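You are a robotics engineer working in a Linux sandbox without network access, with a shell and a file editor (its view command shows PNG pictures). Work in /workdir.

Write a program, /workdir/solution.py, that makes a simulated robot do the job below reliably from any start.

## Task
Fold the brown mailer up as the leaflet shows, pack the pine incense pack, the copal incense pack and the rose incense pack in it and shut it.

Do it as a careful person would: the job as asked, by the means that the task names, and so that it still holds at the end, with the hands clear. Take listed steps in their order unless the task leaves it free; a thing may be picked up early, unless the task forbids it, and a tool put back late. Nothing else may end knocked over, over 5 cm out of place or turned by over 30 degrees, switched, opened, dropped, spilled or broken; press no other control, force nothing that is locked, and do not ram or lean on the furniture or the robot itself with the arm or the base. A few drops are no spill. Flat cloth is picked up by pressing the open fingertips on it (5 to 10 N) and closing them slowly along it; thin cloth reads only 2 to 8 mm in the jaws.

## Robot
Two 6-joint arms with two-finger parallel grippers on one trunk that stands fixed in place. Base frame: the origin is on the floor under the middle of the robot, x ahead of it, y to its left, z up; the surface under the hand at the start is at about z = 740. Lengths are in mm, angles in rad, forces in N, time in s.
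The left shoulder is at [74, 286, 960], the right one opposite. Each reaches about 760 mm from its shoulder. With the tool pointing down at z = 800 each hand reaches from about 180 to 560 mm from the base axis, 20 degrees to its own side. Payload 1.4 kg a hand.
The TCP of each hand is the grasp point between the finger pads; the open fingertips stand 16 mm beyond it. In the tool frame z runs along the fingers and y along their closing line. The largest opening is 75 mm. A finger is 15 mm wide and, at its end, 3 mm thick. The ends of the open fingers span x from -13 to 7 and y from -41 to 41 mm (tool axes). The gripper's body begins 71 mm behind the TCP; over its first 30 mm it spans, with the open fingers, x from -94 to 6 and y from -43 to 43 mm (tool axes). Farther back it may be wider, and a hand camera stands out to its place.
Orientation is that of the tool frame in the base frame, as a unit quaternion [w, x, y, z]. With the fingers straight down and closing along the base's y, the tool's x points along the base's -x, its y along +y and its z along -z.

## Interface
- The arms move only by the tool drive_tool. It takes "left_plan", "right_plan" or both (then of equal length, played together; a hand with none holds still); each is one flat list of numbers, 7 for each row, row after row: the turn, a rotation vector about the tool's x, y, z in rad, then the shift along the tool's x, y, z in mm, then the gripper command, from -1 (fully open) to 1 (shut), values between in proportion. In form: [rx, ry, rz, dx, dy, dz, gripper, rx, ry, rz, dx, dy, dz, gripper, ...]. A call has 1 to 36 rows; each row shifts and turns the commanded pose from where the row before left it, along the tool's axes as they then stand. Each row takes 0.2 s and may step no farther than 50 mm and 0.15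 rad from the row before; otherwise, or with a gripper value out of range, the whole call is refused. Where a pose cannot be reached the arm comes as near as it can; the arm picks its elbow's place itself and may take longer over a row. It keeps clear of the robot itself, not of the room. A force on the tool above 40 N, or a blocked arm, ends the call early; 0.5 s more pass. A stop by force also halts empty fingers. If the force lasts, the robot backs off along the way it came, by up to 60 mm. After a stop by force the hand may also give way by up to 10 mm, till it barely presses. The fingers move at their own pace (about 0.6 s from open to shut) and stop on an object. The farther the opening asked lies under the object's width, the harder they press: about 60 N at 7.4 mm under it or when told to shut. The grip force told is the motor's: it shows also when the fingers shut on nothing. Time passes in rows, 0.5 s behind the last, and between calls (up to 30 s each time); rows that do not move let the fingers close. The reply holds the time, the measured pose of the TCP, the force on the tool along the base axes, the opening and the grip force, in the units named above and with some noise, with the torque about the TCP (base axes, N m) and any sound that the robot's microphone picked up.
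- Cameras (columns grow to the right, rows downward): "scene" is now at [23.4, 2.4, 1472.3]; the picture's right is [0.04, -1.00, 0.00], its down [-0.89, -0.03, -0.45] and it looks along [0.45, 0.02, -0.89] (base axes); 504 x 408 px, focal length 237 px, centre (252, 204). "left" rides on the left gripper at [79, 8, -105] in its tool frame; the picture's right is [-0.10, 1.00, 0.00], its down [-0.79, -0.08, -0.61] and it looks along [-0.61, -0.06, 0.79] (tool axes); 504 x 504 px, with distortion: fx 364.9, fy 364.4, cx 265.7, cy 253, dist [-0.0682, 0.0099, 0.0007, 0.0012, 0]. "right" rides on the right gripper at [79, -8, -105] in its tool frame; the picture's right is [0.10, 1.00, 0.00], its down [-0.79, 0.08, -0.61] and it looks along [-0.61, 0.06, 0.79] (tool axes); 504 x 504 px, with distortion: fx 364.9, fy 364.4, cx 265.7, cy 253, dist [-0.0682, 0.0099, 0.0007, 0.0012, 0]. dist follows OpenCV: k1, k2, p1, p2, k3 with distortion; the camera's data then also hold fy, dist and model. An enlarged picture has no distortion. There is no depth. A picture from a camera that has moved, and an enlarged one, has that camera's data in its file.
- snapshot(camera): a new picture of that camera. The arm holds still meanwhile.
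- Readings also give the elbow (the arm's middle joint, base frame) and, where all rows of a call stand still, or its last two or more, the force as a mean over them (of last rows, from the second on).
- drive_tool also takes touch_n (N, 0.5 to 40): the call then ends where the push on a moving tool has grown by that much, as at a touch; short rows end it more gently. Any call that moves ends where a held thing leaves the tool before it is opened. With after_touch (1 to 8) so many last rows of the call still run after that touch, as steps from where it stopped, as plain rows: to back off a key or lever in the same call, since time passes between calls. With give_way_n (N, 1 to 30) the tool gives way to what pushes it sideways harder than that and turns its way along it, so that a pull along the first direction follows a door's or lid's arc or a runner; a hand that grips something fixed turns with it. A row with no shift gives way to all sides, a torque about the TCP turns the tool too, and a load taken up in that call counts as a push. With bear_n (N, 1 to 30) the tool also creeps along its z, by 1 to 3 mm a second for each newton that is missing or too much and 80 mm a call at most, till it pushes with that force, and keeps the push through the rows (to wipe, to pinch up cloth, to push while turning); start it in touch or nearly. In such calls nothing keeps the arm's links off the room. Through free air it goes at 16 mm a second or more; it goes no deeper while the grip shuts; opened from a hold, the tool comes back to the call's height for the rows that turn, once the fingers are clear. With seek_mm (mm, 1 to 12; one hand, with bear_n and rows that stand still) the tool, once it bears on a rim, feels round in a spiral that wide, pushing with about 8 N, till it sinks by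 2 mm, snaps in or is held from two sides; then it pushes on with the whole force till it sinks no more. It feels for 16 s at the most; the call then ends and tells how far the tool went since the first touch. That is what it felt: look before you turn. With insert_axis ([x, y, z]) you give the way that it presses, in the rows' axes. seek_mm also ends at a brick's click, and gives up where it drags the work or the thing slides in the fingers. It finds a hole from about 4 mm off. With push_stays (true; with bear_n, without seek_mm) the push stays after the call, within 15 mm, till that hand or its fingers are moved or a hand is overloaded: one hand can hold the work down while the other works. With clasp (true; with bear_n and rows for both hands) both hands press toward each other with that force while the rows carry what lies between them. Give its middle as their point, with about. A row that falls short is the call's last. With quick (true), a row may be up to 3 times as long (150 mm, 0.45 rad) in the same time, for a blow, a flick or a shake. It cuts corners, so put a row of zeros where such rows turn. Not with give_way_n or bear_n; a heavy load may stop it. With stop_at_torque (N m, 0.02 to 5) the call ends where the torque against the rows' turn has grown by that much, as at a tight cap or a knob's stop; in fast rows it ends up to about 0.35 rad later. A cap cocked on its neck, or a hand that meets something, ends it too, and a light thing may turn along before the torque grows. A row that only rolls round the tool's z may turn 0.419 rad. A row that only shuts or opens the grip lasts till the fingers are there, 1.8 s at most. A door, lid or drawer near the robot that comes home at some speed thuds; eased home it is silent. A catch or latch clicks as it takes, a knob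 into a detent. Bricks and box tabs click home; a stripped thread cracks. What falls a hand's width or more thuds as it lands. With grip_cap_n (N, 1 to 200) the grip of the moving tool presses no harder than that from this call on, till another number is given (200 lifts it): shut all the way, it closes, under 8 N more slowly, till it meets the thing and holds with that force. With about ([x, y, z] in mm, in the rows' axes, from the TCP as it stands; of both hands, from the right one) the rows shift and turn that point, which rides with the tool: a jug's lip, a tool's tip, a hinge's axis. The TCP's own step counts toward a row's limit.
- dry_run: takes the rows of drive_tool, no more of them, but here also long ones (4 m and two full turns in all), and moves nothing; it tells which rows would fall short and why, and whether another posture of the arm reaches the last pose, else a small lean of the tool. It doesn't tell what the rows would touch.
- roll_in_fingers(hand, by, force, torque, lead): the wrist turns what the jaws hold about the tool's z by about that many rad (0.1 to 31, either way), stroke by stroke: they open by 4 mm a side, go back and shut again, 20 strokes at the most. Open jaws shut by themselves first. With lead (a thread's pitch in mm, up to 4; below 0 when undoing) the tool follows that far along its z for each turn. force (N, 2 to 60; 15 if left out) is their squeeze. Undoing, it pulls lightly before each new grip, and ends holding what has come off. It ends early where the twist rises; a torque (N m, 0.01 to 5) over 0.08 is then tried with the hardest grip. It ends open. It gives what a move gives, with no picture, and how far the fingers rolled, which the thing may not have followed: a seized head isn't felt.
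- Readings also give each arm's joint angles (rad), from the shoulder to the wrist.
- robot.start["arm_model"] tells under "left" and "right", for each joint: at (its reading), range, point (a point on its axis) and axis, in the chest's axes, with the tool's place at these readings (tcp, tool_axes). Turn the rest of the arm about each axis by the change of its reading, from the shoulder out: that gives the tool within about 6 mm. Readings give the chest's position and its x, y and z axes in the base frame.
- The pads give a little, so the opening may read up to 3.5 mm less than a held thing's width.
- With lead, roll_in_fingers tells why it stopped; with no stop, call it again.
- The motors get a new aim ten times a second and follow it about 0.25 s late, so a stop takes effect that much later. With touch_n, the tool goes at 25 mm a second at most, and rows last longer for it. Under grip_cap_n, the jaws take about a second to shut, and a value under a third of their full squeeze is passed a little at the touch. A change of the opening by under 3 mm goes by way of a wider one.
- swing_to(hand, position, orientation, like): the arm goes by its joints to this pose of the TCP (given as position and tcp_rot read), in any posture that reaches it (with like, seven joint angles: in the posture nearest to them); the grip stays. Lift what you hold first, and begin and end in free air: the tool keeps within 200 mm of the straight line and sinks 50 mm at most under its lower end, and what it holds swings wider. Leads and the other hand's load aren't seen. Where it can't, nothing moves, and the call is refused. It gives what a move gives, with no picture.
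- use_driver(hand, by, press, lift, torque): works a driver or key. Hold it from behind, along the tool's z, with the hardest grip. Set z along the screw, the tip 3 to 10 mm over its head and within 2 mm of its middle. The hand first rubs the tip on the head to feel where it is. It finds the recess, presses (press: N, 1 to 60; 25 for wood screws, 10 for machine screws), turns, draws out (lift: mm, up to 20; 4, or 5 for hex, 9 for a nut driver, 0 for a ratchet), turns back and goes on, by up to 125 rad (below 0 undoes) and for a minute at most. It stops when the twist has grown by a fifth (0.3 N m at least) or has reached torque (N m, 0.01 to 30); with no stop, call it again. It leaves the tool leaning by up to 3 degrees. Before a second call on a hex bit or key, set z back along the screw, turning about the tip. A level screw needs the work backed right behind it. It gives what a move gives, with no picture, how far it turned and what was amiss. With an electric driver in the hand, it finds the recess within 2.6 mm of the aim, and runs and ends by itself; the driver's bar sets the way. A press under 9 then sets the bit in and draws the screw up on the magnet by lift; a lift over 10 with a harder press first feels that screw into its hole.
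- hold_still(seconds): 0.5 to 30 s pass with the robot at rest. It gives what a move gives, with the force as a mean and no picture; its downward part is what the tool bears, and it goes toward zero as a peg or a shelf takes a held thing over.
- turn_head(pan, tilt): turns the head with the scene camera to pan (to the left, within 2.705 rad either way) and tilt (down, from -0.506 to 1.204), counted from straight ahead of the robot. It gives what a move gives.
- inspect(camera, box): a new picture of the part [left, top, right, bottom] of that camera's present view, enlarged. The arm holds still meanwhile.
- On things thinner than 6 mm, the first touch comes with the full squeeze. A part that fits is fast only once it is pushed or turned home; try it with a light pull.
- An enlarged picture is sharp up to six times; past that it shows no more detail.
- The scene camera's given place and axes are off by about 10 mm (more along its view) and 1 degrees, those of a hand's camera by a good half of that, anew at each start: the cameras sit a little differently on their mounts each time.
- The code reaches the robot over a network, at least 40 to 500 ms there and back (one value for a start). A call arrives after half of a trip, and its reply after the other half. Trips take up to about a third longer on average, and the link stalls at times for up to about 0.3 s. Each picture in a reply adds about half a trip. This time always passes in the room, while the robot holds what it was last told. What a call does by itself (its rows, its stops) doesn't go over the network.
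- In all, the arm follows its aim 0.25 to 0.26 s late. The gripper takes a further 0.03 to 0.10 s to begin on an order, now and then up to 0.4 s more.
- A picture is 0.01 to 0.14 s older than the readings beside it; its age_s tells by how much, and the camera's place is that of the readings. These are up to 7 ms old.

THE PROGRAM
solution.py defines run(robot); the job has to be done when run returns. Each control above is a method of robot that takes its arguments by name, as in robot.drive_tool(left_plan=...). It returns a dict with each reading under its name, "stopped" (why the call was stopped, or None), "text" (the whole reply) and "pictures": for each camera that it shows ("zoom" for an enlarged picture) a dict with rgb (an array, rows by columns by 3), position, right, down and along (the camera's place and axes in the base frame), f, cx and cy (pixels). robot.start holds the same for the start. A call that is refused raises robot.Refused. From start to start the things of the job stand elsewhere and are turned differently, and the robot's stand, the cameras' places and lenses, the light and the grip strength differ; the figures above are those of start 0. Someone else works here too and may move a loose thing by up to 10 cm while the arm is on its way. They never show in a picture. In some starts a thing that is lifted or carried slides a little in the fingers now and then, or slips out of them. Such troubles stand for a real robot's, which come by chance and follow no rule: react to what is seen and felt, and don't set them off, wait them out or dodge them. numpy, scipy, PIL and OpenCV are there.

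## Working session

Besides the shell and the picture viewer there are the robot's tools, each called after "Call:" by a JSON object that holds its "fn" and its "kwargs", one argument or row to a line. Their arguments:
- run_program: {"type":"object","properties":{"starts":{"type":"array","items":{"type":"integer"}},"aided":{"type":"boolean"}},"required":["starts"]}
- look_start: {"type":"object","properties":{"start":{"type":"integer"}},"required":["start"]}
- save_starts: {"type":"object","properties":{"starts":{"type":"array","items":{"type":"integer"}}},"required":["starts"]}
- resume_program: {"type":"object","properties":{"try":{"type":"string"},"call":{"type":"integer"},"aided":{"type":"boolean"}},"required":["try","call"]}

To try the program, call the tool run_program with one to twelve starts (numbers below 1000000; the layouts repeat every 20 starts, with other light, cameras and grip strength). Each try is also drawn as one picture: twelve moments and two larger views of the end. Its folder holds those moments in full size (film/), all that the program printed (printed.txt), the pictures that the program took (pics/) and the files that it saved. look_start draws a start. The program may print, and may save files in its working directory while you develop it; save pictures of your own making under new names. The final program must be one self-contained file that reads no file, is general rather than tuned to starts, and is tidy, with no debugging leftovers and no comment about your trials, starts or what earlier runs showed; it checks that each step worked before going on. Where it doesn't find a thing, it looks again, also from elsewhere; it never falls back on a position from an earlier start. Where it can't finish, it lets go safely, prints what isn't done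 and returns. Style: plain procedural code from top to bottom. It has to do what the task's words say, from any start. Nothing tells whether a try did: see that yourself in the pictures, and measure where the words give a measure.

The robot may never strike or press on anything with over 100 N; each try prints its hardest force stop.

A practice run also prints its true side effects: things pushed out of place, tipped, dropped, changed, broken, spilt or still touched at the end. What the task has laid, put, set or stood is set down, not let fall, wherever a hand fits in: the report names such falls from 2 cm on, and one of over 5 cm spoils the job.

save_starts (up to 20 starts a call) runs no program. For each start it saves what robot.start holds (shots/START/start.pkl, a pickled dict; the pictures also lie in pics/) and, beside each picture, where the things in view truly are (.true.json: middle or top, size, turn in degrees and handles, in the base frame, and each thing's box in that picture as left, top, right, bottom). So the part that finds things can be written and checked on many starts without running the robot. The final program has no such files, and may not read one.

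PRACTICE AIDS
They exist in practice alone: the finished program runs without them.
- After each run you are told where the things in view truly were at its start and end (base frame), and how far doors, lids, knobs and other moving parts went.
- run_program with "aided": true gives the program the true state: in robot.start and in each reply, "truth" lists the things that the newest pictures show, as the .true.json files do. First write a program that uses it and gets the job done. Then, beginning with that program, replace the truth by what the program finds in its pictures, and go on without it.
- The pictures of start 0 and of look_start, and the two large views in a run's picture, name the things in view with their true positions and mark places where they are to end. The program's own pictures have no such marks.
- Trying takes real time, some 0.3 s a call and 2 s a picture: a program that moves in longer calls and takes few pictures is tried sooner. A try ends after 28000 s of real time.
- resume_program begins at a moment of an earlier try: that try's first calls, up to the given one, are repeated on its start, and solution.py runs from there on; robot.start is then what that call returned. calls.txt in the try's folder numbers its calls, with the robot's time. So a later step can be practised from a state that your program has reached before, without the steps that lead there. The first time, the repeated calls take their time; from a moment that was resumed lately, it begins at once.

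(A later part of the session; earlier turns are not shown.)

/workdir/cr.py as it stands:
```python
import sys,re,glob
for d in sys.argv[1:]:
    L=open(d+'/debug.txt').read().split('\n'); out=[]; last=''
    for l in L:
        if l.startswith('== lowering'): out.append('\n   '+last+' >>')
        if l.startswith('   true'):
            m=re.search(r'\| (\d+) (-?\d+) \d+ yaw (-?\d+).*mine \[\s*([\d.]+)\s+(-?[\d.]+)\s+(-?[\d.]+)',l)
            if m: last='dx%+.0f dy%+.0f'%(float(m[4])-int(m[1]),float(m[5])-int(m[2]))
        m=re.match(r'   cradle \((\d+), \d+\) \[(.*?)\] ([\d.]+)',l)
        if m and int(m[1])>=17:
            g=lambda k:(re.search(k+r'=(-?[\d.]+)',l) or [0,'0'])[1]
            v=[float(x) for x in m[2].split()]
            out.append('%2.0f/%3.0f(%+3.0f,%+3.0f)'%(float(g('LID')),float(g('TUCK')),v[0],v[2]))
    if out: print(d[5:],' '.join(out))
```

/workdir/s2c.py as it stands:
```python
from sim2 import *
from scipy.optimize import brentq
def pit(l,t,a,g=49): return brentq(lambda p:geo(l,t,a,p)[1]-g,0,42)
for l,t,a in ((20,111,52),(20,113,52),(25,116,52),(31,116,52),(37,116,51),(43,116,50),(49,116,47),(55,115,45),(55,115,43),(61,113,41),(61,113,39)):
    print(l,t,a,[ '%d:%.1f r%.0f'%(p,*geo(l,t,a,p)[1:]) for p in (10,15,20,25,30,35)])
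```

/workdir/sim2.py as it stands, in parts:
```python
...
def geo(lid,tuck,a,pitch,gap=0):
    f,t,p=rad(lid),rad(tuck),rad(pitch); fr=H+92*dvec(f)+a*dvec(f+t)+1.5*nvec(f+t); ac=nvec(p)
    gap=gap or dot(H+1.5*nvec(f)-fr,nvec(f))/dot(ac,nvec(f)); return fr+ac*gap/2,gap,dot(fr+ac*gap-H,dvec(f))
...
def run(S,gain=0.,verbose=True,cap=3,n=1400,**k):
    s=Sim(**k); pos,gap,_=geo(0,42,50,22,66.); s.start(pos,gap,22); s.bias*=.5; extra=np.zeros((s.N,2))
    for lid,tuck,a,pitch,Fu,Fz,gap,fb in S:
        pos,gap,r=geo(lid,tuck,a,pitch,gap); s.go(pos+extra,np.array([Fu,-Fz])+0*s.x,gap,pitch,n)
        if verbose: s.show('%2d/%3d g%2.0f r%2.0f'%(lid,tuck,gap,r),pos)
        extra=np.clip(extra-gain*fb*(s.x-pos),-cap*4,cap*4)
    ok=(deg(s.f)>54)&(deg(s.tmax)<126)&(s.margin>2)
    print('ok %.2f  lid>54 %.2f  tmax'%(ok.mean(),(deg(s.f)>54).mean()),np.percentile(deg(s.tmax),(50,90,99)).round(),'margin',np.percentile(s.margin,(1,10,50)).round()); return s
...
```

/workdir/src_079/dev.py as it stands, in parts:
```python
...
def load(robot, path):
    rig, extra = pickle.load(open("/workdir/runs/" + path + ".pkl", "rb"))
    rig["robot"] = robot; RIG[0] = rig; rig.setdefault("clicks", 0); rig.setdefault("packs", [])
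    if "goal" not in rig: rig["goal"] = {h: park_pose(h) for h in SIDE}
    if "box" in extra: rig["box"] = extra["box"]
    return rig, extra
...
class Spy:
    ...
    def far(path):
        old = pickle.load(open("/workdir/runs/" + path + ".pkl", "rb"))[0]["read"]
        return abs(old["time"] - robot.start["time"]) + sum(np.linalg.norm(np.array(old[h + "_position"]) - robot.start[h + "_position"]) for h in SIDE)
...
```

```bash
cd /workdir && python3 s2c.py; cat sim2.py; python3 cr.py runs/079_start* | cut -c1-220
```

```text
20 111 52 ['10:51.4 r66', '15:50.8 r70', '20:50.6 r75', '25:50.8 r79', '30:51.4 r84', '35:52.4 r88']
20 113 52 ['10:50.7 r64', '15:50.1 r69', '20:50.0 r73', '25:50.1 r77', '30:50.7 r82', '35:51.7 r86']
25 116 52 ['10:50.6 r57', '15:49.6 r62', '20:49.1 r66', '25:48.9 r71', '30:49.1 r75', '35:49.6 r79']
31 116 52 ['10:52.4 r52', '15:50.9 r57', '20:49.8 r61', '25:49.2 r65', '30:48.9 r70', '35:49.0 r74']
37 116 51 ['10:53.9 r47', '15:51.8 r52', '20:50.2 r56', '25:49.1 r61', '30:48.4 r65', '35:48.0 r69']
43 116 50 ['10:56.2 r41', '15:53.3 r46', '20:51.2 r51', '25:49.5 r56', '30:48.3 r61', '35:47.6 r65']
49 116 47 ['10:57.1 r37', '15:53.6 r43', '20:50.8 r48', '25:48.6 r53', '30:47.0 r57', '35:45.8 r62']
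55 115 45 ['10:60.7 r31', '15:56.0 r38', '20:52.4 r44', '25:49.6 r50', '30:47.4 r54', '35:45.7 r59']
55 115 43 ['10:58.1 r34', '15:53.7 r41', '20:50.2 r46', '25:47.5 r51', '30:45.4 r56', '35:43.7 r60']
61 113 41 ['10:63.3 r28', '15:57.3 r36', '20:52.8 r43', '25:49.2 r48', '30:46.5 r53', '35:44.3 r58']
61 113 39 ['10:60.4 r31', '15:54.7 r39', '20:50.3 r45', '25:47.0 r51', '30:44.3 r55', '35:42.3 r60']
import numpy as np, sys
from numpy import sin,cos,radians as rad,degrees as deg
def dvec(a): return np.stack([-sin(a),cos(a)],-1)
def nvec(a): return np.stack([cos(a),sin(a)],-1)
def dot(a,b): return (a*b).sum(-1)
def crs(a,b): return a[...,0]*b[...,1]-a[...,1]*b[...,0]
H=np.array([47.5,72.7])
def geo(lid,tuck,a,pitch,gap=0):
    f,t,p=rad(lid),rad(tuck),rad(pitch); fr=H+92*dvec(f)+a*dvec(f+t)+1.5*nvec(f+t); ac=nvec(p)
    gap=gap or dot(H+1.5*nvec(f)-fr,nvec(f))/dot(ac,nvec(f)); return fr+ac*gap/2,gap,dot(fr+ac*gap-H,dvec(f))
class Sim:
  def __init__(s,N=240,mu=(0.5,1.1),seed=0):
    r=np.random.default_rng(seed); U=lambda a,b:r.uniform(a,b,N); s.N=N
    s.mu=U(*mu); s.mt=U(.4,.55); s.yl=U(.85,1.25); s.yt=U(.85,1.2); s.fr=np.stack([U(.3,1.3),U(.3,1.1)],-1)
    s.err=np.stack([r.normal(0,2.5,N),r.normal(0,1.8,N)],-1); s.bias=r.normal(0,2,(N,2)); s.ge=r.normal(0,.6,N)
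    s.f=rad(np.full(N,1.)); s.t=rad(U(46,51)); s.f0=s.f.copy(); s.t0=s.t.copy(); s.b=np.zeros(N); s.tmax=s.t.copy()
    s.K=np.linalg.inv([[4.2,1.9],[1.9,3.6]]); s.C=np.linalg.inv(s.K); s.anch=np.zeros((4,N)); s.margin=np.full(N,99.); s.x=None; s.out=np.zeros(N,bool)
  def start(s,pos,gap,pitch): s.x=np.tile(pos,(s.N,1))+r0(s); s.cmd=np.tile(pos,(s.N,1)); s.gap=np.full(s.N,gap*1.); s.p=np.full(s.N,rad(pitch))
  def go(s,pos,F,gap,pitch,n=260):
    c1=pos+F@s.C; c0,g0,p0=s.cmd,s.gap.copy(),s.p.copy()
    for i in range(n):
      k=min(1,i/(.55*n)); cmd=c0+(c1-c0)*k; g=g0+(gap-g0)*k+s.ge; p=p0+(rad(pitch)-p0)*k
      X=s.x+s.err; hb=H+np.stack([s.b,0*s.b],-1); d,nn=dvec(s.f),nvec(s.f); P=hb+92*d; t,m=dvec(s.f+s.t),nvec(s.f+s.t); T=P+65*t+1.5*m
      ac,up=nvec(p),dvec(p); ft=X-ac*g[:,None]/2; rt=X+ac*g[:,None]/2; R=P+1.5*nn
      Fh=np.zeros((s.N,2)); Ml=np.zeros(s.N); Mt=np.zeros(s.N)
      a=dot(ft-P,t); r=dot(rt-hb,d); sa=dot(T-ft,up); sr=dot(R-rt,up)
      for j,(pen,ok,sl,nrm,tan,pt,ontuck) in enumerate(((1.5-dot(ft-P,m),(a<65)&(a>0)&(dot(ft-P,m)>-4),a,-m,t,ft,1),(1.5-dot(rt-hb,nn),(r<92)&(dot(rt-hb,nn)>-4),r,-nn,d,rt,0),
                (-dot(T-ft,ac),(sa>0)&(a>62),-sa,ac,up,T,1),(dot(R-rt,ac),sr>0,-sr,-ac,up,R,0))):
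        Nn=np.where(ok&(pen>0),6*pen,0); lim=s.mu*Nn/5; e=np.clip(sl-s.anch[j],-lim,lim); s.anch[j]=sl-e
        Fo=nrm*Nn[:,None]+tan*(5*e)[:,None]; Fh-=Fo; Ml+=crs(pt-hb,Fo)
        if ontuck: Mt+=crs(pt-P,Fo)
      Yl=s.yl*(245+2.0*(deg(s.f)-16)); ml=np.minimum(15*deg(s.f-s.f0),np.maximum(Yl,200)); s.f0=s.f-rad(ml/15)
      Yt=s.yt*(215+1.2*(deg(s.t)-88)); mt=np.minimum(4.4*deg(s.t-s.t0),Yt); s.t0=s.t-rad(mt/4.4)
      s.f=s.f+(Ml-ml)*.045/70**2; s.t=s.t+(Mt-mt)*.045/55**2
      drv=(cmd+s.bias-s.x)@s.K+Fh; s.x=s.x+.05*np.sign(drv)*np.maximum(abs(drv)-s.fr,0)
      s.b=s.b+.04*np.sign(-Fh[:,0])*np.maximum(abs(Fh[:,0])-s.mt*(1.5+np.maximum(Fh[:,1],0)),0)
      s.tmax=np.maximum(s.tmax,s.t); new=(T[:,1]<72)&(s.margin==99); s.margin[new]=(T[:,0]-s.b+55)[new]
    s.cmd,s.gap,s.p=c1+0*s.x,gap+0*s.gap,rad(pitch)+0*s.p; s.Fh=Fh; s.a=a; s.r=r
  def show(s,tag,pos):
    q=lambda v:'%4.0f%4.0f%4.0f'%tuple(np.percentile(v,(3,50,97)))
    print(tag,'lid',q(deg(s.f)),'|tuck',q(deg(s.t)),'|lag u',q((s.x-pos)[:,0]),' z',q((s.x-pos)[:,1]),'|F %.1f %.1f'%tuple(np.median(-s.Fh,0)),'|a',q(s.a),'|r',q(s.r),'|box',q(s.b))
def r0(s): return 0
def run(S,gain=0.,verbose=True,cap=3,n=1400,**k):
    s=Sim(**k); pos,gap,_=geo(0,42,50,22,66.); s.start(pos,gap,22); s.bias*=.5; extra=np.zeros((s.N,2))
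    for lid,tuck,a,pitch,Fu,Fz,gap,fb in S:
        pos,gap,r=geo(lid,tuck,a,pitch,gap); s.go(pos+extra,np.array([Fu,-Fz])+0*s.x,gap,pitch,n)
        if verbose: s.show('%2d/%3d g%2.0f r%2.0f'%(lid,tuck,gap,r),pos)
        extra=np.clip(extra-gain*fb*(s.x-pos),-cap*4,cap*4)
    ok=(deg(s.f)>54)&(deg(s.tmax)<126)&(s.margin>2)
    print('ok %.2f  lid>54 %.2f  tmax'%(ok.mean(),(deg(s.f)>54).mean()),np.percentile(deg(s.tmax),(50,90,99)).round(),'margin',np.percentile(s.margin,(1,10,50)).round()); return s
OLD=[(l,t,a,p,F*np.interp(l,(17,27,45,60),(-.1,.08,.1,0)),F,g,0) for l,t,a,p,F,g in ((8,66,52,18,0,66.),(14,82,53,12,1,66.),(17,98,52,8,2,66.),(20,116,50,8,4,0),(27,119,50,13,6,0),(36,120,50,17,6,0),(45,120,49,21,6,0),(53,119,46,24,7,0),(60,116,39,25,7,0))]
if __name__=='__main__':
    for mu in ((.3,.5),(.6,.8),(1,1.2)): run(OLD,mu=mu)
079_start177 
   dx-10 dy+4 >> 16/ 94( +4, +6) 21/110( +0, +1) 23/116( -0, -1) 28/117( +1, +1) 34/120( +1, -0) 36/120( +1, +2) 46/117( -2, +0) 54/113( -3, -0) 66/105( -4, -4)
079_start180 
   dx-4 dy-0 >> 16/ 94( +2, +5) 22/108( -1, -1) 26/113( -2, -1) 30/116( +0, -0) 36/116( +0, -1) 40/119( +2, +0) 42/120( +2, +2) 52/115( -3, +1) 58/111( -3, +1)
079_start181 
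   dx-7 dy-1 >> 17/ 94( +3, +4) 19/111( -1, -1) 21/119( +0, -1) 26/120( +2, +0) 32/120( +1, +0) 37/121( +1, +1) 43/120( +0, +2) 52/117( -2, -0) 60/109( -4, +0)
079_start183 
   dx+9 dy-1 >> 15/ 93( +4, +8) 20/108( +1, +5) 24/119( -0, -4) 27/120( +2, +0) 32/121( +1, +0) 36/121( +1, +2) 46/117( -2, +0) 53/114( -2, -1) 61/108( -3, -0)
079_start184 
   dx+3 dy+4 >> 15/ 94( +4, +7) 19/108( +1, +4) 27/115( -4, -6) 29/115( -1, -1) 34/115( -0, -1) 40/115( -0, +1) 46/115( +0, +1) 52/114( +2, +1) 59/106( -2, +2)
079_start185 
   dx-8 dy+2 >> 15/ 96( +7, +6) 15/113( +4, +3) 18/124( +4, -2) 23/124( +4, +1) 30/123( +2, -0) 36/122( +1, +1) 48/112( -7, +1) 60/109( -8, -4) 66/106( -5, -4)
079_start186 
   dx-7 dy-2 >> 14/ 95( +6, +8) 19/109( +2, +4) 23/117( -1, -2) 27/118( +1, +1) 34/118( +0, -1) 30/129( +4, +1) 42/122( -3, +1) 52/120( -3, -2) 57/119( -3, +0)
079_start191 
   dx-5 dy-3 >> 14/ 95( +2, +4) 19/108( -2, +2) 25/118( -2, -4) 28/118( +1, -1) 34/119( +1, -1) 36/121( +2, +2) 40/122( +3, +3) 47/121( +2, +2) 62/108( -5, -2)
079_start192 
   dx+1 dy-4 >> 14/ 94( +5, +8) 15/112( +4, +4) 19/122( +4, -0) 24/122( +3, +1) 31/121( +1, -0) 51/108( -8, -7) 51/109( -5, -1) 54/111( -3, +2) 64/105( -3, -2)
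079_start194 
   dx+4 dy+1 >> 14/ 94( +5, +8) 20/110( +1, +3) 24/119( -0, -4) 27/119( +1, -0) 33/119( +1, -0) 37/119( +1, +1) 42/119( -1, +3) 54/116( -4, -1) 64/104( -5, -4)
079_start199 
   dx-5 dy-6 >> 16/ 94( +6, +6) 19/110( +1, +2) 22/119( +0, -2) 27/119( +1, +0) 32/119( +1, +0) 26/122( +5, +4) 31/123( +4, +4) 34/123( +4, +6) 36/123( +5, +9)
```

```bash
cd /workdir && cat > s2d.py <<'E'
from sim2 import *
pre=[(8,66,52,18,0,0,66.,0),(14,82,53,14,0,1,66.,0),(17,98,53,14,0,2.5,66.,0)]
A=pre+[(20,111,52,14.5,.6,4.5,0,1),(25,116,52,18,.8,5,0,1),(31,116,52,21,1,5.2,0,1),(37,116,51,26,1,5.4,0,1),(43,116,50,30,1.2,5.6,0,1),(49,116,47,33,1.2,5.8,0,1),(55,115,43,35,1,5.8,0,1),(61,113,39,35,.5,5.8,0,1)]
def B(g): return pre+[(20,111,52,14.5,.6,4.5,g,1),(25,116,52,18,.8,5,g,1),(31,116,52,22,1,5.2,g,1),(37,116,51,26,1,5.4,g,1),(43,116,51,29,1.2,5.6,g,1),(49,116,49,31,1.2,5.8,g,1),(55,115,48,33,1,5.8,g,1),(61,113,45,34,.5,5.8,g,1)]
for s in B(0)[3:]: print(s[:4], np.round(geo(*s[:4])[1:],1), geo(*s[:4],49)[0].round(1))
for n,S in (('A',A),('B49',B(49.)),('B50',B(50.))):
    print(n,end=' '); run(S,1.,False,mu=(.25,.7),n=1600)
run(B(49.5),1.,True,mu=(.25,.7),n=1600)
E
python3 s2d.py
```

```text
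(20, 111, 52, 14.5) [50.8 69.9] [ -0.5 132.3]
(25, 116, 52, 18) [49.3 64.5] [ -2.  124.2]
(31, 116, 52, 22) [49.5 62.8] [ -6.7 117.9]
(37, 116, 51, 26) [48.9 61.7] [-10.3 112.2]
(43, 116, 51, 29) [49.5 59. ] [-13.5 104.8]
(49, 116, 49, 31) [48.6 56.9] [-15.1  98.7]
(55, 115, 48, 33) [49.2 54.6] [-17.1  91.8]
(61, 113, 45, 34) [48.8 53.6] [-18.8  86.4]
A ok 1.00  lid>54 1.00  tmax [117. 122. 125.] margin [ 2.  6. 13.]
B49 ok 0.96  lid>54 0.98  tmax [115. 121. 124.] margin [ 1.  6. 12.]
B50 ok 0.93  lid>54 0.96  tmax [116. 121. 124.] margin [-0.  6. 12.]
 8/ 66 g66 r126 lid    5   6   8 |tuck   56  58  60 |lag u    5   7  11  z    5   8  10 |F -0.3 -0.8 |a   45  50  55 |r  129 133 137 |box    0   0   0
14/ 82 g66 r101 lid   10  12  13 |tuck   73  75  77 |lag u    4   7  10  z    7   9  12 |F 0.0 -2.4 |a   44  50  55 |r  105 109 112 |box    0   0   0
17/ 98 g66 r83 lid   13  15  18 |tuck   91  93  95 |lag u    1   3   7  z    5   7  10 |F 0.8 -3.8 |a   44  50  55 |r   85  89  92 |box    0   0   0
20/111 g50 r70 lid   16  18  23 |tuck  101 108 114 |lag u   -3   2   5  z    1   5  10 |F 1.4 -5.2 |a   46  50  52 |r   68  74  80 |box    0   0   0
25/116 g50 r65 lid   19  28  33 |tuck  109 114 123 |lag u   -5  -2   3  z   -5  -2   2 |F 1.9 -5.3 |a   48  51  57 |r   59  63  67 |box    0   0   0
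31/116 g50 r63 lid   24  32  38 |tuck  108 114 123 |lag u   -2  -0   3  z   -3  -1   2 |F 2.1 -5.4 |a   48  52  57 |r   59  63  66 |box    0   0   6
37/116 g50 r62 lid   31  37  44 |tuck  107 114 122 |lag u   -2  -0   2  z   -3  -0   2 |F 2.2 -5.5 |a   48  52  57 |r   58  62  65 |box    0   0   9
43/116 g50 r59 lid   37  42  48 |tuck  106 114 122 |lag u   -1   0   1  z   -1   1   3 |F 2.5 -6.0 |a   47  51  56 |r   55  60  65 |box    0   0  10
49/116 g50 r57 lid   42  47  54 |tuck  102 114 122 |lag u   -3  -0   1  z   -1   1   3 |F 2.8 -6.7 |a   46  51  56 |r   53  59  64 |box    0   0  10
55/115 g50 r55 lid   48  54  65 |tuck   95 111 120 |lag u   -5  -1   1  z   -5   1   4 |F 3.1 -7.2 |a   42  49  55 |r   52  57  64 |box    0   0  12
61/113 g50 r53 lid   55  64  70 |tuck   92 104 115 |lag u   -7  -4   0  z   -6  -2   4 |F 3.4 -7.0 |a   40  44  51 |r   52  57  65 |box    0   0  12
ok 0.95  lid>54 0.98  tmax [115. 121. 124.] margin [ 1.  6. 12.]
```

```bash
cd /workdir && cat > s2d.py <<'E'
from sim2 import *
pre=[(8,66,52,18,0,0,66.,0),(14,82,53,14,0,1,66.,0),(17,98,53,14,0,2.5,66.,0)]
def B(g,da=0): return pre+[(20,111,52+da,14.5,.6,4.5,g,1),(25,116,52+da,18,.8,5,g,1),(31,116,52+da,22,1,5.2,g,1),(37,116,51+da,26,1,5.4,g,1),(43,116,50.5+da,30,1.2,5.6,g,1),(49,116,49.5+da,33,1.2,5.8,g,1),(55,115,48.5+da,35,1,5.8,g,1),(61,113,46+da,35,.5,5.8,g,1)]
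def C(g,h): return B(g)[:-3]+[(49,116,47,33,1.2,5.8,h,1),(55,115,44,35,1,5.8,h,1),(61,113,41,35,.5,5.8,h,1)]
def D(g,h): return B(g)[:-2]+[(55,115,43,35,1,5.8,h,1),(61,113,40,35,.5,5.8,h,1)]
for n,S in (('B48',B(48.)),('B48-1',B(48.,-1)),('B47-2',B(47.,-2)),('B46-3',B(46.,-3)),('B47-1',B(47.,-1)),('C',C(49.,45.)),('D',D(49.,43.5))):
    print(n,end=' '); run(S,1.,False,mu=(.25,.7),n=1600)
E
python3 s2d.py
```

```text
B48 ok 0.98  lid>54 0.99  tmax [115. 120. 124.] margin [ 2.  7. 12.]
B48-1 ok 0.98  lid>54 0.99  tmax [115. 120. 124.] margin [ 3.  7. 11.]
B47-2 ok 0.98  lid>54 0.99  tmax [115. 120. 124.] margin [ 2.  7. 12.]
B46-3 ok 0.98  lid>54 0.99  tmax [115. 120. 124.] margin [ 2.  7. 12.]
B47-1 ok 0.97  lid>54 0.99  tmax [115. 120. 124.] margin [ 2.  7. 12.]
C ok 1.00  lid>54 1.00  tmax [117. 122. 125.] margin [ 4.  9. 14.]
D ok 0.97  lid>54 0.98  tmax [116. 122. 125.] margin [ 2.  7. 13.]
```

```bash
cd /workdir && for s in 177 180 186 192 199 194; do echo $s $(grep -a "cradle" runs/079_start$s/debug.txt | sed -E 's/.*\] ([0-9.]+) .*/\1/' | tr '\n' ' '); done; python3 - <<'E'
import pickle, numpy as np
for s in (199,):
    L=pickle.load(open('runs/079_start%d/log.pkl'%s,'rb'))
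    for k,r,aim,goal,box,live in L[-22:]:
        print(round(r['time'],1), {h[0]:[round((1-g)*37.5,1) for g in k[h+'_plan'][6::7]] for h in ('left','right') if h+'_plan' in k}, r['left_opening'], r['right_opening'])
E
```

```text
177 66.1 66.1 66.1 51.0 49.6 49.9 46.7 49.3 47.0 43.5 42.0
180 66.1 66.1 66.1 51.3 49.0 49.0 49.0 46.4 49.0 43.7 42.2
186 66.2 65.9 65.9 51.0 48.9 49.1 49.1 48.6 46.7 43.7 41.3
192 66.0 66.0 66.0 51.1 49.4 49.7 49.9 48.5 45.8 43.4 41.8
199 65.9 65.9 65.9 50.8 49.0 49.0 49.0 57.2 56.9 56.9 56.9
194 66.3 66.0 66.3 50.5 49.0 49.3 49.3 49.3 46.5 41.2 45.0
777.9 {'l': [0.0, 0.0], 'r': [66.0, 66.0]} 0.0 66.2
778.6 {'l': [0.0], 'r': [66.0]} 0.0 66.2
780.2 {'l': [0.0, 0.0, 0.0, 0.0], 'r': [66.0, 66.0, 66.0, 66.0]} 0.0 65.9
781.4 {'l': [0.0, 0.0, 0.0], 'r': [66.0, 66.0, 66.0]} 0.0 65.9
782.4 {'l': [0.0, 0.0], 'r': [66.0, 66.0]} 0.0 65.9
783.3 {'l': [0.0, 0.0], 'r': [58.4, 50.8]} 0.0 50.8
784.6 {'l': [0.0], 'r': [49.3]} 0.0 49.0
785.4 {'l': [0.0], 'r': [49.6]} 0.0 49.0
786.3 {'l': [0.0, 0.0], 'r': [49.3, 48.9]} 0.0 49.0
787.7 {'l': [0.0], 'r': [48.3]} 0.0 57.2
788.5 {'l': [0.0], 'r': [46.2]} 0.0 56.9
789.3 {'l': [0.0], 'r': [43.7]} 0.0 56.9
790.0 {'l': [0.0], 'r': [42.3]} 0.0 56.9
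792.2 {'r': [43.7, 45.1, 46.6, 48.0]} 0.0 48.2
794.0 {'r': [48.0, 48.0, 48.0, 48.0]} 0.0 59.0
795.9 {'r': [51.0, 54.0, 57.0, 60.0]} 0.0 60.5
796.9 {'r': [67.5, 75.0]} 0.0 74.9
797.8 {'r': [75.0, 75.0]} 0.0 74.9
799.0 {'r': [75.0, 75.0, 75.0]} 0.0 74.9
800.6 {'r': [75.0, 75.0, 75.0, 75.0, 75.0]} 0.0 74.9
802.2 {'l': [0.0, 0.0, 0.0, 0.0, 0.0], 'r': [75.0, 75.0, 75.0, 75.0, 75.0]} 0.0 74.5
806.5 {'l': [0.0, 0.0, 0.0, 0.0, 0.0, 0.0, 0.0, 0.0, 0.0, 0.0, 0.0, 0.0, 0.0, 0.0, 0.0, 0.0, 0.0, 0.0], 'r': [75.0, 75.0, 75.0, 75.0, 75.0, 75.0, 75.0, 75.0, 75.0, 75.0, 75.0, 75.0, 75.0, 75.0, 75.0, 75.0, 75.0, 75.0]} 0.0 74.5
```

```bash
cd /workdir && python3 - <<'E'
import pickle, numpy as np, re, glob
L=pickle.load(open('runs/079_start188/log.pkl','rb'))
print(L[30][1]['text']); print(L[30][1].keys())
for f in sorted(glob.glob('runs/07[789]_start*/log.pkl')):
    L=pickle.load(open(f,'rb')); last=''
    for k,r,aim,goal,box,live in L:
        m=''.join(re.findall('stops so far.*',r['text']))
        if m!=last and m: print(f[5:18],round(r['time']),m[:90],'|',(r['stopped'] or 'NONE')[:50])
        last=m or last
E
```

```text
time: 125.5
left_position: [287.4, 426.4, 973.8]
left_tcp_rot: [0.002, 0.23, 0.973, -0.031]
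left_force: [-0.6, -1.0, -0.2]
left_ft_torque: [0.03, -0.03, -0.02]
left_opening: 75.0
left_grasp_force: 0.0
left_joint angles: [-0.41, 0.089, 0.0, 1.756, 1.332, 1.518, -0.876]
left_elbow: [100.2, 317.1, 1223.0]
right_position: [480.9, -181.4, 849.9]
right_tcp_rot: [0.038, -0.078, 0.996, 0.024]
right_force: [-2.2, -0.6, 0.6]
right_ft_torque: [0.01, -0.03, 0.01]
right_opening: 56.1
right_grasp_force: 0.1
right_joint angles: [0.253, 0.819, 0.0, 1.18, 1.058, 1.538, 0.096]
right_elbow: [266.1, -247.2, 1140.0]
right joints allow a turn about the tool's z of: [1.92, -2.094]
chest position: [-0.1, 0.2, 960.1]
chest axes: [[1.0, 0.0, 0.0], [0.0, 1.0, 0.0], [0.0, 0.0, 1.0]]
head pan, tilt: [-0.072, 1.084]
dict_keys(['stopped', 'text', 'time', 'left_position', 'left_tcp_rot', 'left_force', 'left_ft_torque', 'left_opening', 'left_grasp_force', 'left_joint angles', 'left_elbow', 'right_position', 'right_tcp_rot', 'right_force', 'right_ft_torque', 'right_opening', 'right_grasp_force', 'right_joint angles', 'right_elbow', "right joints allow a turn about the tool's z of", 'chest position', 'chest axes', 'head pan, tilt'])
077_start137/ 169 stops so far: 1, the hardest at 40 N | stopped in row 1 (left hand): the force on the too
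077_start137/ 190 stops so far: 2, the hardest at 40 N | stopped in row 1 (left hand): the force on the too
077_start137/ 739 stops so far: 3, the hardest at 40 N | stopped in row 2 (left hand): the force on the too
077_start142/ 201 stops so far: 1, the hardest at 40 N | stopped in row 8 (right hand): the force on the to
077_start142/ 263 stops so far: 2, the hardest at 40 N | stopped in row 8 (right hand): the force on the to
077_start142/ 297 stops so far: 3, the hardest at 40 N | stopped in row 8 (right hand): the force on the to
077_start142/ 300 stops so far: 4, the hardest at 40 N | stopped in row 10 (right hand): the force on the t
077_start145/ 162 stops so far: 1, the hardest at 40 N | stopped in row 1 (left hand): the force on the too
077_start145/ 214 stops so far: 2, the hardest at 40 N | stopped in row 5 (left hand): the force on the too
077_start146/ 176 stops so far: 1, the hardest at 40 N | stopped in row 1 (left hand): the force on the too
077_start146/ 178 stops so far: 2, the hardest at 40 N | stopped in row 6 (left hand): the force on the too
077_start148/ 153 stops so far: 1, the hardest at 40 N | stopped in row 1 (left hand): the force on the too
077_start148/ 158 stops so far: 2, the hardest at 40 N | stopped in row 1 (left hand): the force on the too
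077_start148/ 505 stops so far: 3, the hardest at 40 N | stopped in row 5 (right hand): the force on the to
077_start154/ 176 stops so far: 1, the hardest at 40 N | stopped in row 1 (left hand): the force on the too
077_start159/ 156 stops so far: 1, the hardest at 40 N | stopped in row 1 (left hand): the force on the too
078_start167/ 115 stops so far: 1, the hardest at 40 N | stopped in row 1 (left hand): the force on the too
078_start169/ 187 stops so far: 1, the hardest at 40 N | stopped in row 1 (left hand): the force on the too
078_start169/ 213 stops so far: 2, the hardest at 40 N | stopped in row 1 (left hand): the force on the too
078_start170/ 599 stops so far: 1, the hardest at 40 N | stopped in row 6 (right hand): the force on the to
078_start173/ 590 stops so far: 1, the hardest at 40 N | stopped in row 5 (right hand): the force on the to
078_start174/ 566 stops so far: 1, the hardest at 40 N | stopped in row 5 (right hand): the force on the to
078_start174/ 749 stops so far: 2, the hardest at 40 N | stopped in row 13 (left hand): the arm was blocked
078_start175/ 457 stops so far: 1, the hardest at 40 N | stopped in row 4 (right hand): the force on the to
079_start177/ 158 stops so far: 1, the hardest at 40 N | stopped in row 1 (left hand): the force on the too
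079_start177/ 181 stops so far: 2, the hardest at 40 N | stopped in row 1 (left hand): the force on the too
079_start177/ 201 stops so far: 3, the hardest at 40 N | stopped in row 1 (left hand): the force on the too
079_start177/ 204 stops so far: 4, the hardest at 40 N | stopped in row 7 (left hand): the force on the too
079_start180/ 184 stops so far: 1, the hardest at 40 N | stopped in row 11 (left hand): the force on the to
079_start180/ 194 stops so far: 2, the hardest at 40 N | stopped in row 1 (left hand): the force on the too
079_start180/ 197 stops so far: 3, the hardest at 40 N | stopped in row 10 (left hand): the force on the to
079_start180/ 584 stops so far: 4, the hardest at 40 N | stopped in row 4 (right hand): the force on the to
079_start181/ 567 stops so far: 1, the hardest at 40 N | stopped in row 6 (right hand): the force on the to
079_start184/ 183 stops so far: 1, the hardest at 40 N | stopped in row 1 (left hand): the force on the too
079_start184/ 189 stops so far: 2, the hardest at 40 N | stopped in row 1 (left hand): the arm was blocked 
079_start186/ 186 stops so far: 1, the hardest at 40 N | stopped in row 1 (left hand): the force on the too
079_start191/ 160 stops so far: 1, the hardest at 40 N | stopped in row 1 (left hand): the force on the too
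079_start191/ 536 stops so far: 2, the hardest at 40 N | stopped in row 5 (right hand): the force on the to
079_start192/ 171 stops so far: 1, the hardest at 40 N | stopped in row 1 (left hand): the force on the too
079_start194/ 151 stops so far: 1, the hardest at 40 N | stopped in row 1 (left hand): the force on the too
079_start194/ 153 stops so far: 2, the hardest at 40 N | stopped in row 9 (left hand): the force on the too
079_start199/ 448 stops so far: 1, the hardest at 40 N | stopped in row 7 (left hand): the force on the too
```

```bash
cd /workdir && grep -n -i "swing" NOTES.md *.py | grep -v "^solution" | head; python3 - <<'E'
import pickle, numpy as np, re, glob
from scipy.spatial.transform import Rotation as Ro
out=[]
for f in sorted(glob.glob('runs/07[789]_start*/log.pkl')):
    L=pickle.load(open(f,'rb'))
    for k,r,aim,goal,box,live in L:
        for h in ('left','right'):
            if h+'_plan' in k and len(k[h+'_plan'])>=21 and not goal[h][3].any() and goal[h][0][2]>800 and not r['stopped'] and 'out of reach' not in r['text']:
                w,x,y,z=r[h+'_tcp_rot']; R=Ro.from_quat((x,y,z,w)).as_matrix()
                out.append((f[5:17],r['time'],h,np.linalg.norm(aim[h][0]-r[h+'_position']),Ro.from_matrix(aim[h][1].T@R).magnitude()))
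a=np.array([o[3:] for o in out if o[0] not in('079_start188','077_start137')])
print(len(a),np.percentile(a,(50,90,99,99.9,100),axis=0))
import collections
print(collections.Counter(o[0] for o in out if o[3]>20 or o[4]>.042))
for o in out:
    if (o[3]>20 or o[4]>.042) and o[0] not in('079_start188','077_start137'): print(o)
E
```

```text
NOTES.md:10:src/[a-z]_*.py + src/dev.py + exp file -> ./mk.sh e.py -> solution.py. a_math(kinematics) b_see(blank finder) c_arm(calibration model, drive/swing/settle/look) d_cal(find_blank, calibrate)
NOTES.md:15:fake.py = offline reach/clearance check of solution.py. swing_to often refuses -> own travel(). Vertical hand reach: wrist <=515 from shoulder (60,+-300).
6422 [[4.08701110e+00 1.24067833e-02]
 [7.53509898e+00 2.70764837e-02]
 [1.29201634e+01 4.05825623e-02]
 [1.95410715e+01 5.40288522e-02]
 [3.50880053e+01 1.47227792e-01]]
Counter({'077_start137': 49, '079_start199': 29, '079_start188': 24, '078_start173': 9, '079_start186': 4, '078_start174': 3, '079_start181': 3, '079_start191': 2, '077_start143': 1, '077_start145': 1, '077_start146': 1, '077_start148': 1, '078_start175': 1})
('077_start143', 612.4, 'left', np.float64(11.102277728354817), 0.04794427856991086)
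('077_start145', 871.5, 'left', np.float64(5.508786009657489), 0.04270616942201248)
('077_start146', 266.3, 'right', np.float64(35.08800525541322), 0.14722779152871715)
('077_start148', 551.8, 'left', np.float64(5.652423632878634), 0.07047610089073603)
('078_start173', 428.5, 'left', np.float64(9.831851488948724), 0.046395382981504155)
('078_start173', 431.2, 'left', np.float64(8.988276558302635), 0.05415816019044236)
('078_start173', 444.2, 'left', np.float64(8.770427410563897), 0.0546836158953695)
('078_start173', 454.7, 'left', np.float64(11.258966325731391), 0.051095904235988046)
('078_start173', 456.9, 'left', np.float64(8.216696025160418), 0.04980691259928149)
('078_start173', 467.4, 'left', np.float64(10.890504179517091), 0.04817908245453594)
('078_start173', 469.5, 'left', np.float64(8.301014494377348), 0.04509749344890205)
('078_start173', 474.3, 'left', np.float64(3.6292880899761504), 0.06115110234497386)
('078_start173', 759.6, 'right', np.float64(8.661020618146196), 0.04289807200561116)
('078_start174', 612.4, 'left', np.float64(9.902719051380323), 0.08544952330207227)
('078_start174', 802.1, 'left', np.float64(7.868594609591733), 0.042454756693994025)
('078_start174', 820.5, 'left', np.float64(11.50089484729106), 0.054133299470782305)
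('078_start175', 545.1, 'left', np.float64(6.016230973028327), 0.04307094290304156)
('079_start181', 717.7, 'right', np.float64(23.647697509928758), 0.04423178201046299)
('079_start181', 719.7, 'right', np.float64(20.960797073960293), 0.04194913173836597)
('079_start181', 750.7, 'right', np.float64(21.825952369190173), 0.03980590738039061)
('079_start186', 484.0, 'right', np.float64(14.262009992955651), 0.044085883072203055)
('079_start186', 499.8, 'right', np.float64(6.721546772614467), 0.045515879142615)
('079_start186', 509.5, 'right', np.float64(9.671549268829061), 0.04289508540809417)
('079_start186', 527.2, 'right', np.float64(6.46829126495595), 0.04423074569078757)
('079_start191', 684.6, 'right', np.float64(24.93115796411241), 0.04321507013141581)
('079_start191', 685.9, 'right', np.float64(24.229018966502366), 0.04589531175742961)
('079_start199', 453.8, 'left', np.float64(12.89966170307467), 0.04427758311220465)
('079_start199', 480.4, 'left', np.float64(9.228739192845598), 0.04675759517146945)
('079_start199', 483.6, 'left', np.float64(7.439988419358698), 0.04229617124483974)
('079_start199', 487.5, 'left', np.float64(8.972872324573366), 0.050583106722311394)
('079_start199', 509.6, 'left', np.float64(7.931716319055841), 0.0529902752204193)
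('079_start199', 519.8, 'left', np.float64(6.926697414364799), 0.04568379326489164)
('079_start199', 529.6, 'left', np.float64(6.499322860025616), 0.05388520617512557)
('079_start199', 549.6, 'left', np.float64(12.041973598000194), 0.05216249111799348)
('079_start199', 551.0, 'left', np.float64(5.229846223278585), 0.045431879061488)
('079_start199', 554.6, 'left', np.float64(10.128762296673733), 0.047038722446635886)
('079_start199', 563.1, 'left', np.float64(10.027190341253919), 0.043804399104326)
('079_start199', 575.6, 'left', np.float64(8.128247139388135), 0.04202658179372469)
('079_start199', 585.2, 'left', np.float64(5.390520144316175), 0.044509681616169694)
('079_start199', 587.8, 'left', np.float64(11.736319244703523), 0.04725745883324723)
('079_start199', 615.7, 'left', np.float64(12.26211766311065), 0.046152988778977985)
('079_start199', 643.6, 'left', np.float64(11.384669705797233), 0.04486453058301676)
('079_start199', 662.0, 'left', np.float64(7.286227152554702), 0.043618541217249486)
('079_start199', 665.6, 'left', np.float64(9.359990358378234), 0.047312682661785385)
('079_start199', 670.6, 'left', np.float64(6.135324556128664), 0.04352300210693032)
('079_start199', 710.4, 'left', np.float64(6.955919596758404), 0.045009300065623946)
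('079_start199', 712.3, 'left', np.float64(10.291776974207458), 0.05097409850463348)
('079_start199', 714.9, 'left', np.float64(10.594153754165744), 0.04540728122254385)
('079_start199', 743.1, 'left', np.float64(5.205241699338592), 0.047290928341566126)
('079_start199', 746.1, 'left', np.float64(7.380092506826819), 0.051573598716227013)
('079_start199', 776.9, 'left', np.float64(9.786562966857161), 0.04806062870797117)
('079_start199', 780.2, 'left', np.float64(9.315162716762735), 0.04780385978490478)
('079_start199', 781.4, 'left', np.float64(9.245629879210892), 0.04780385978490478)
('079_start199', 802.2, 'left', np.float64(9.349292286467504), 0.04661462115421017)
('079_start199', 806.5, 'left', np.float64(9.293735472986652), 0.04337803148732112)
```

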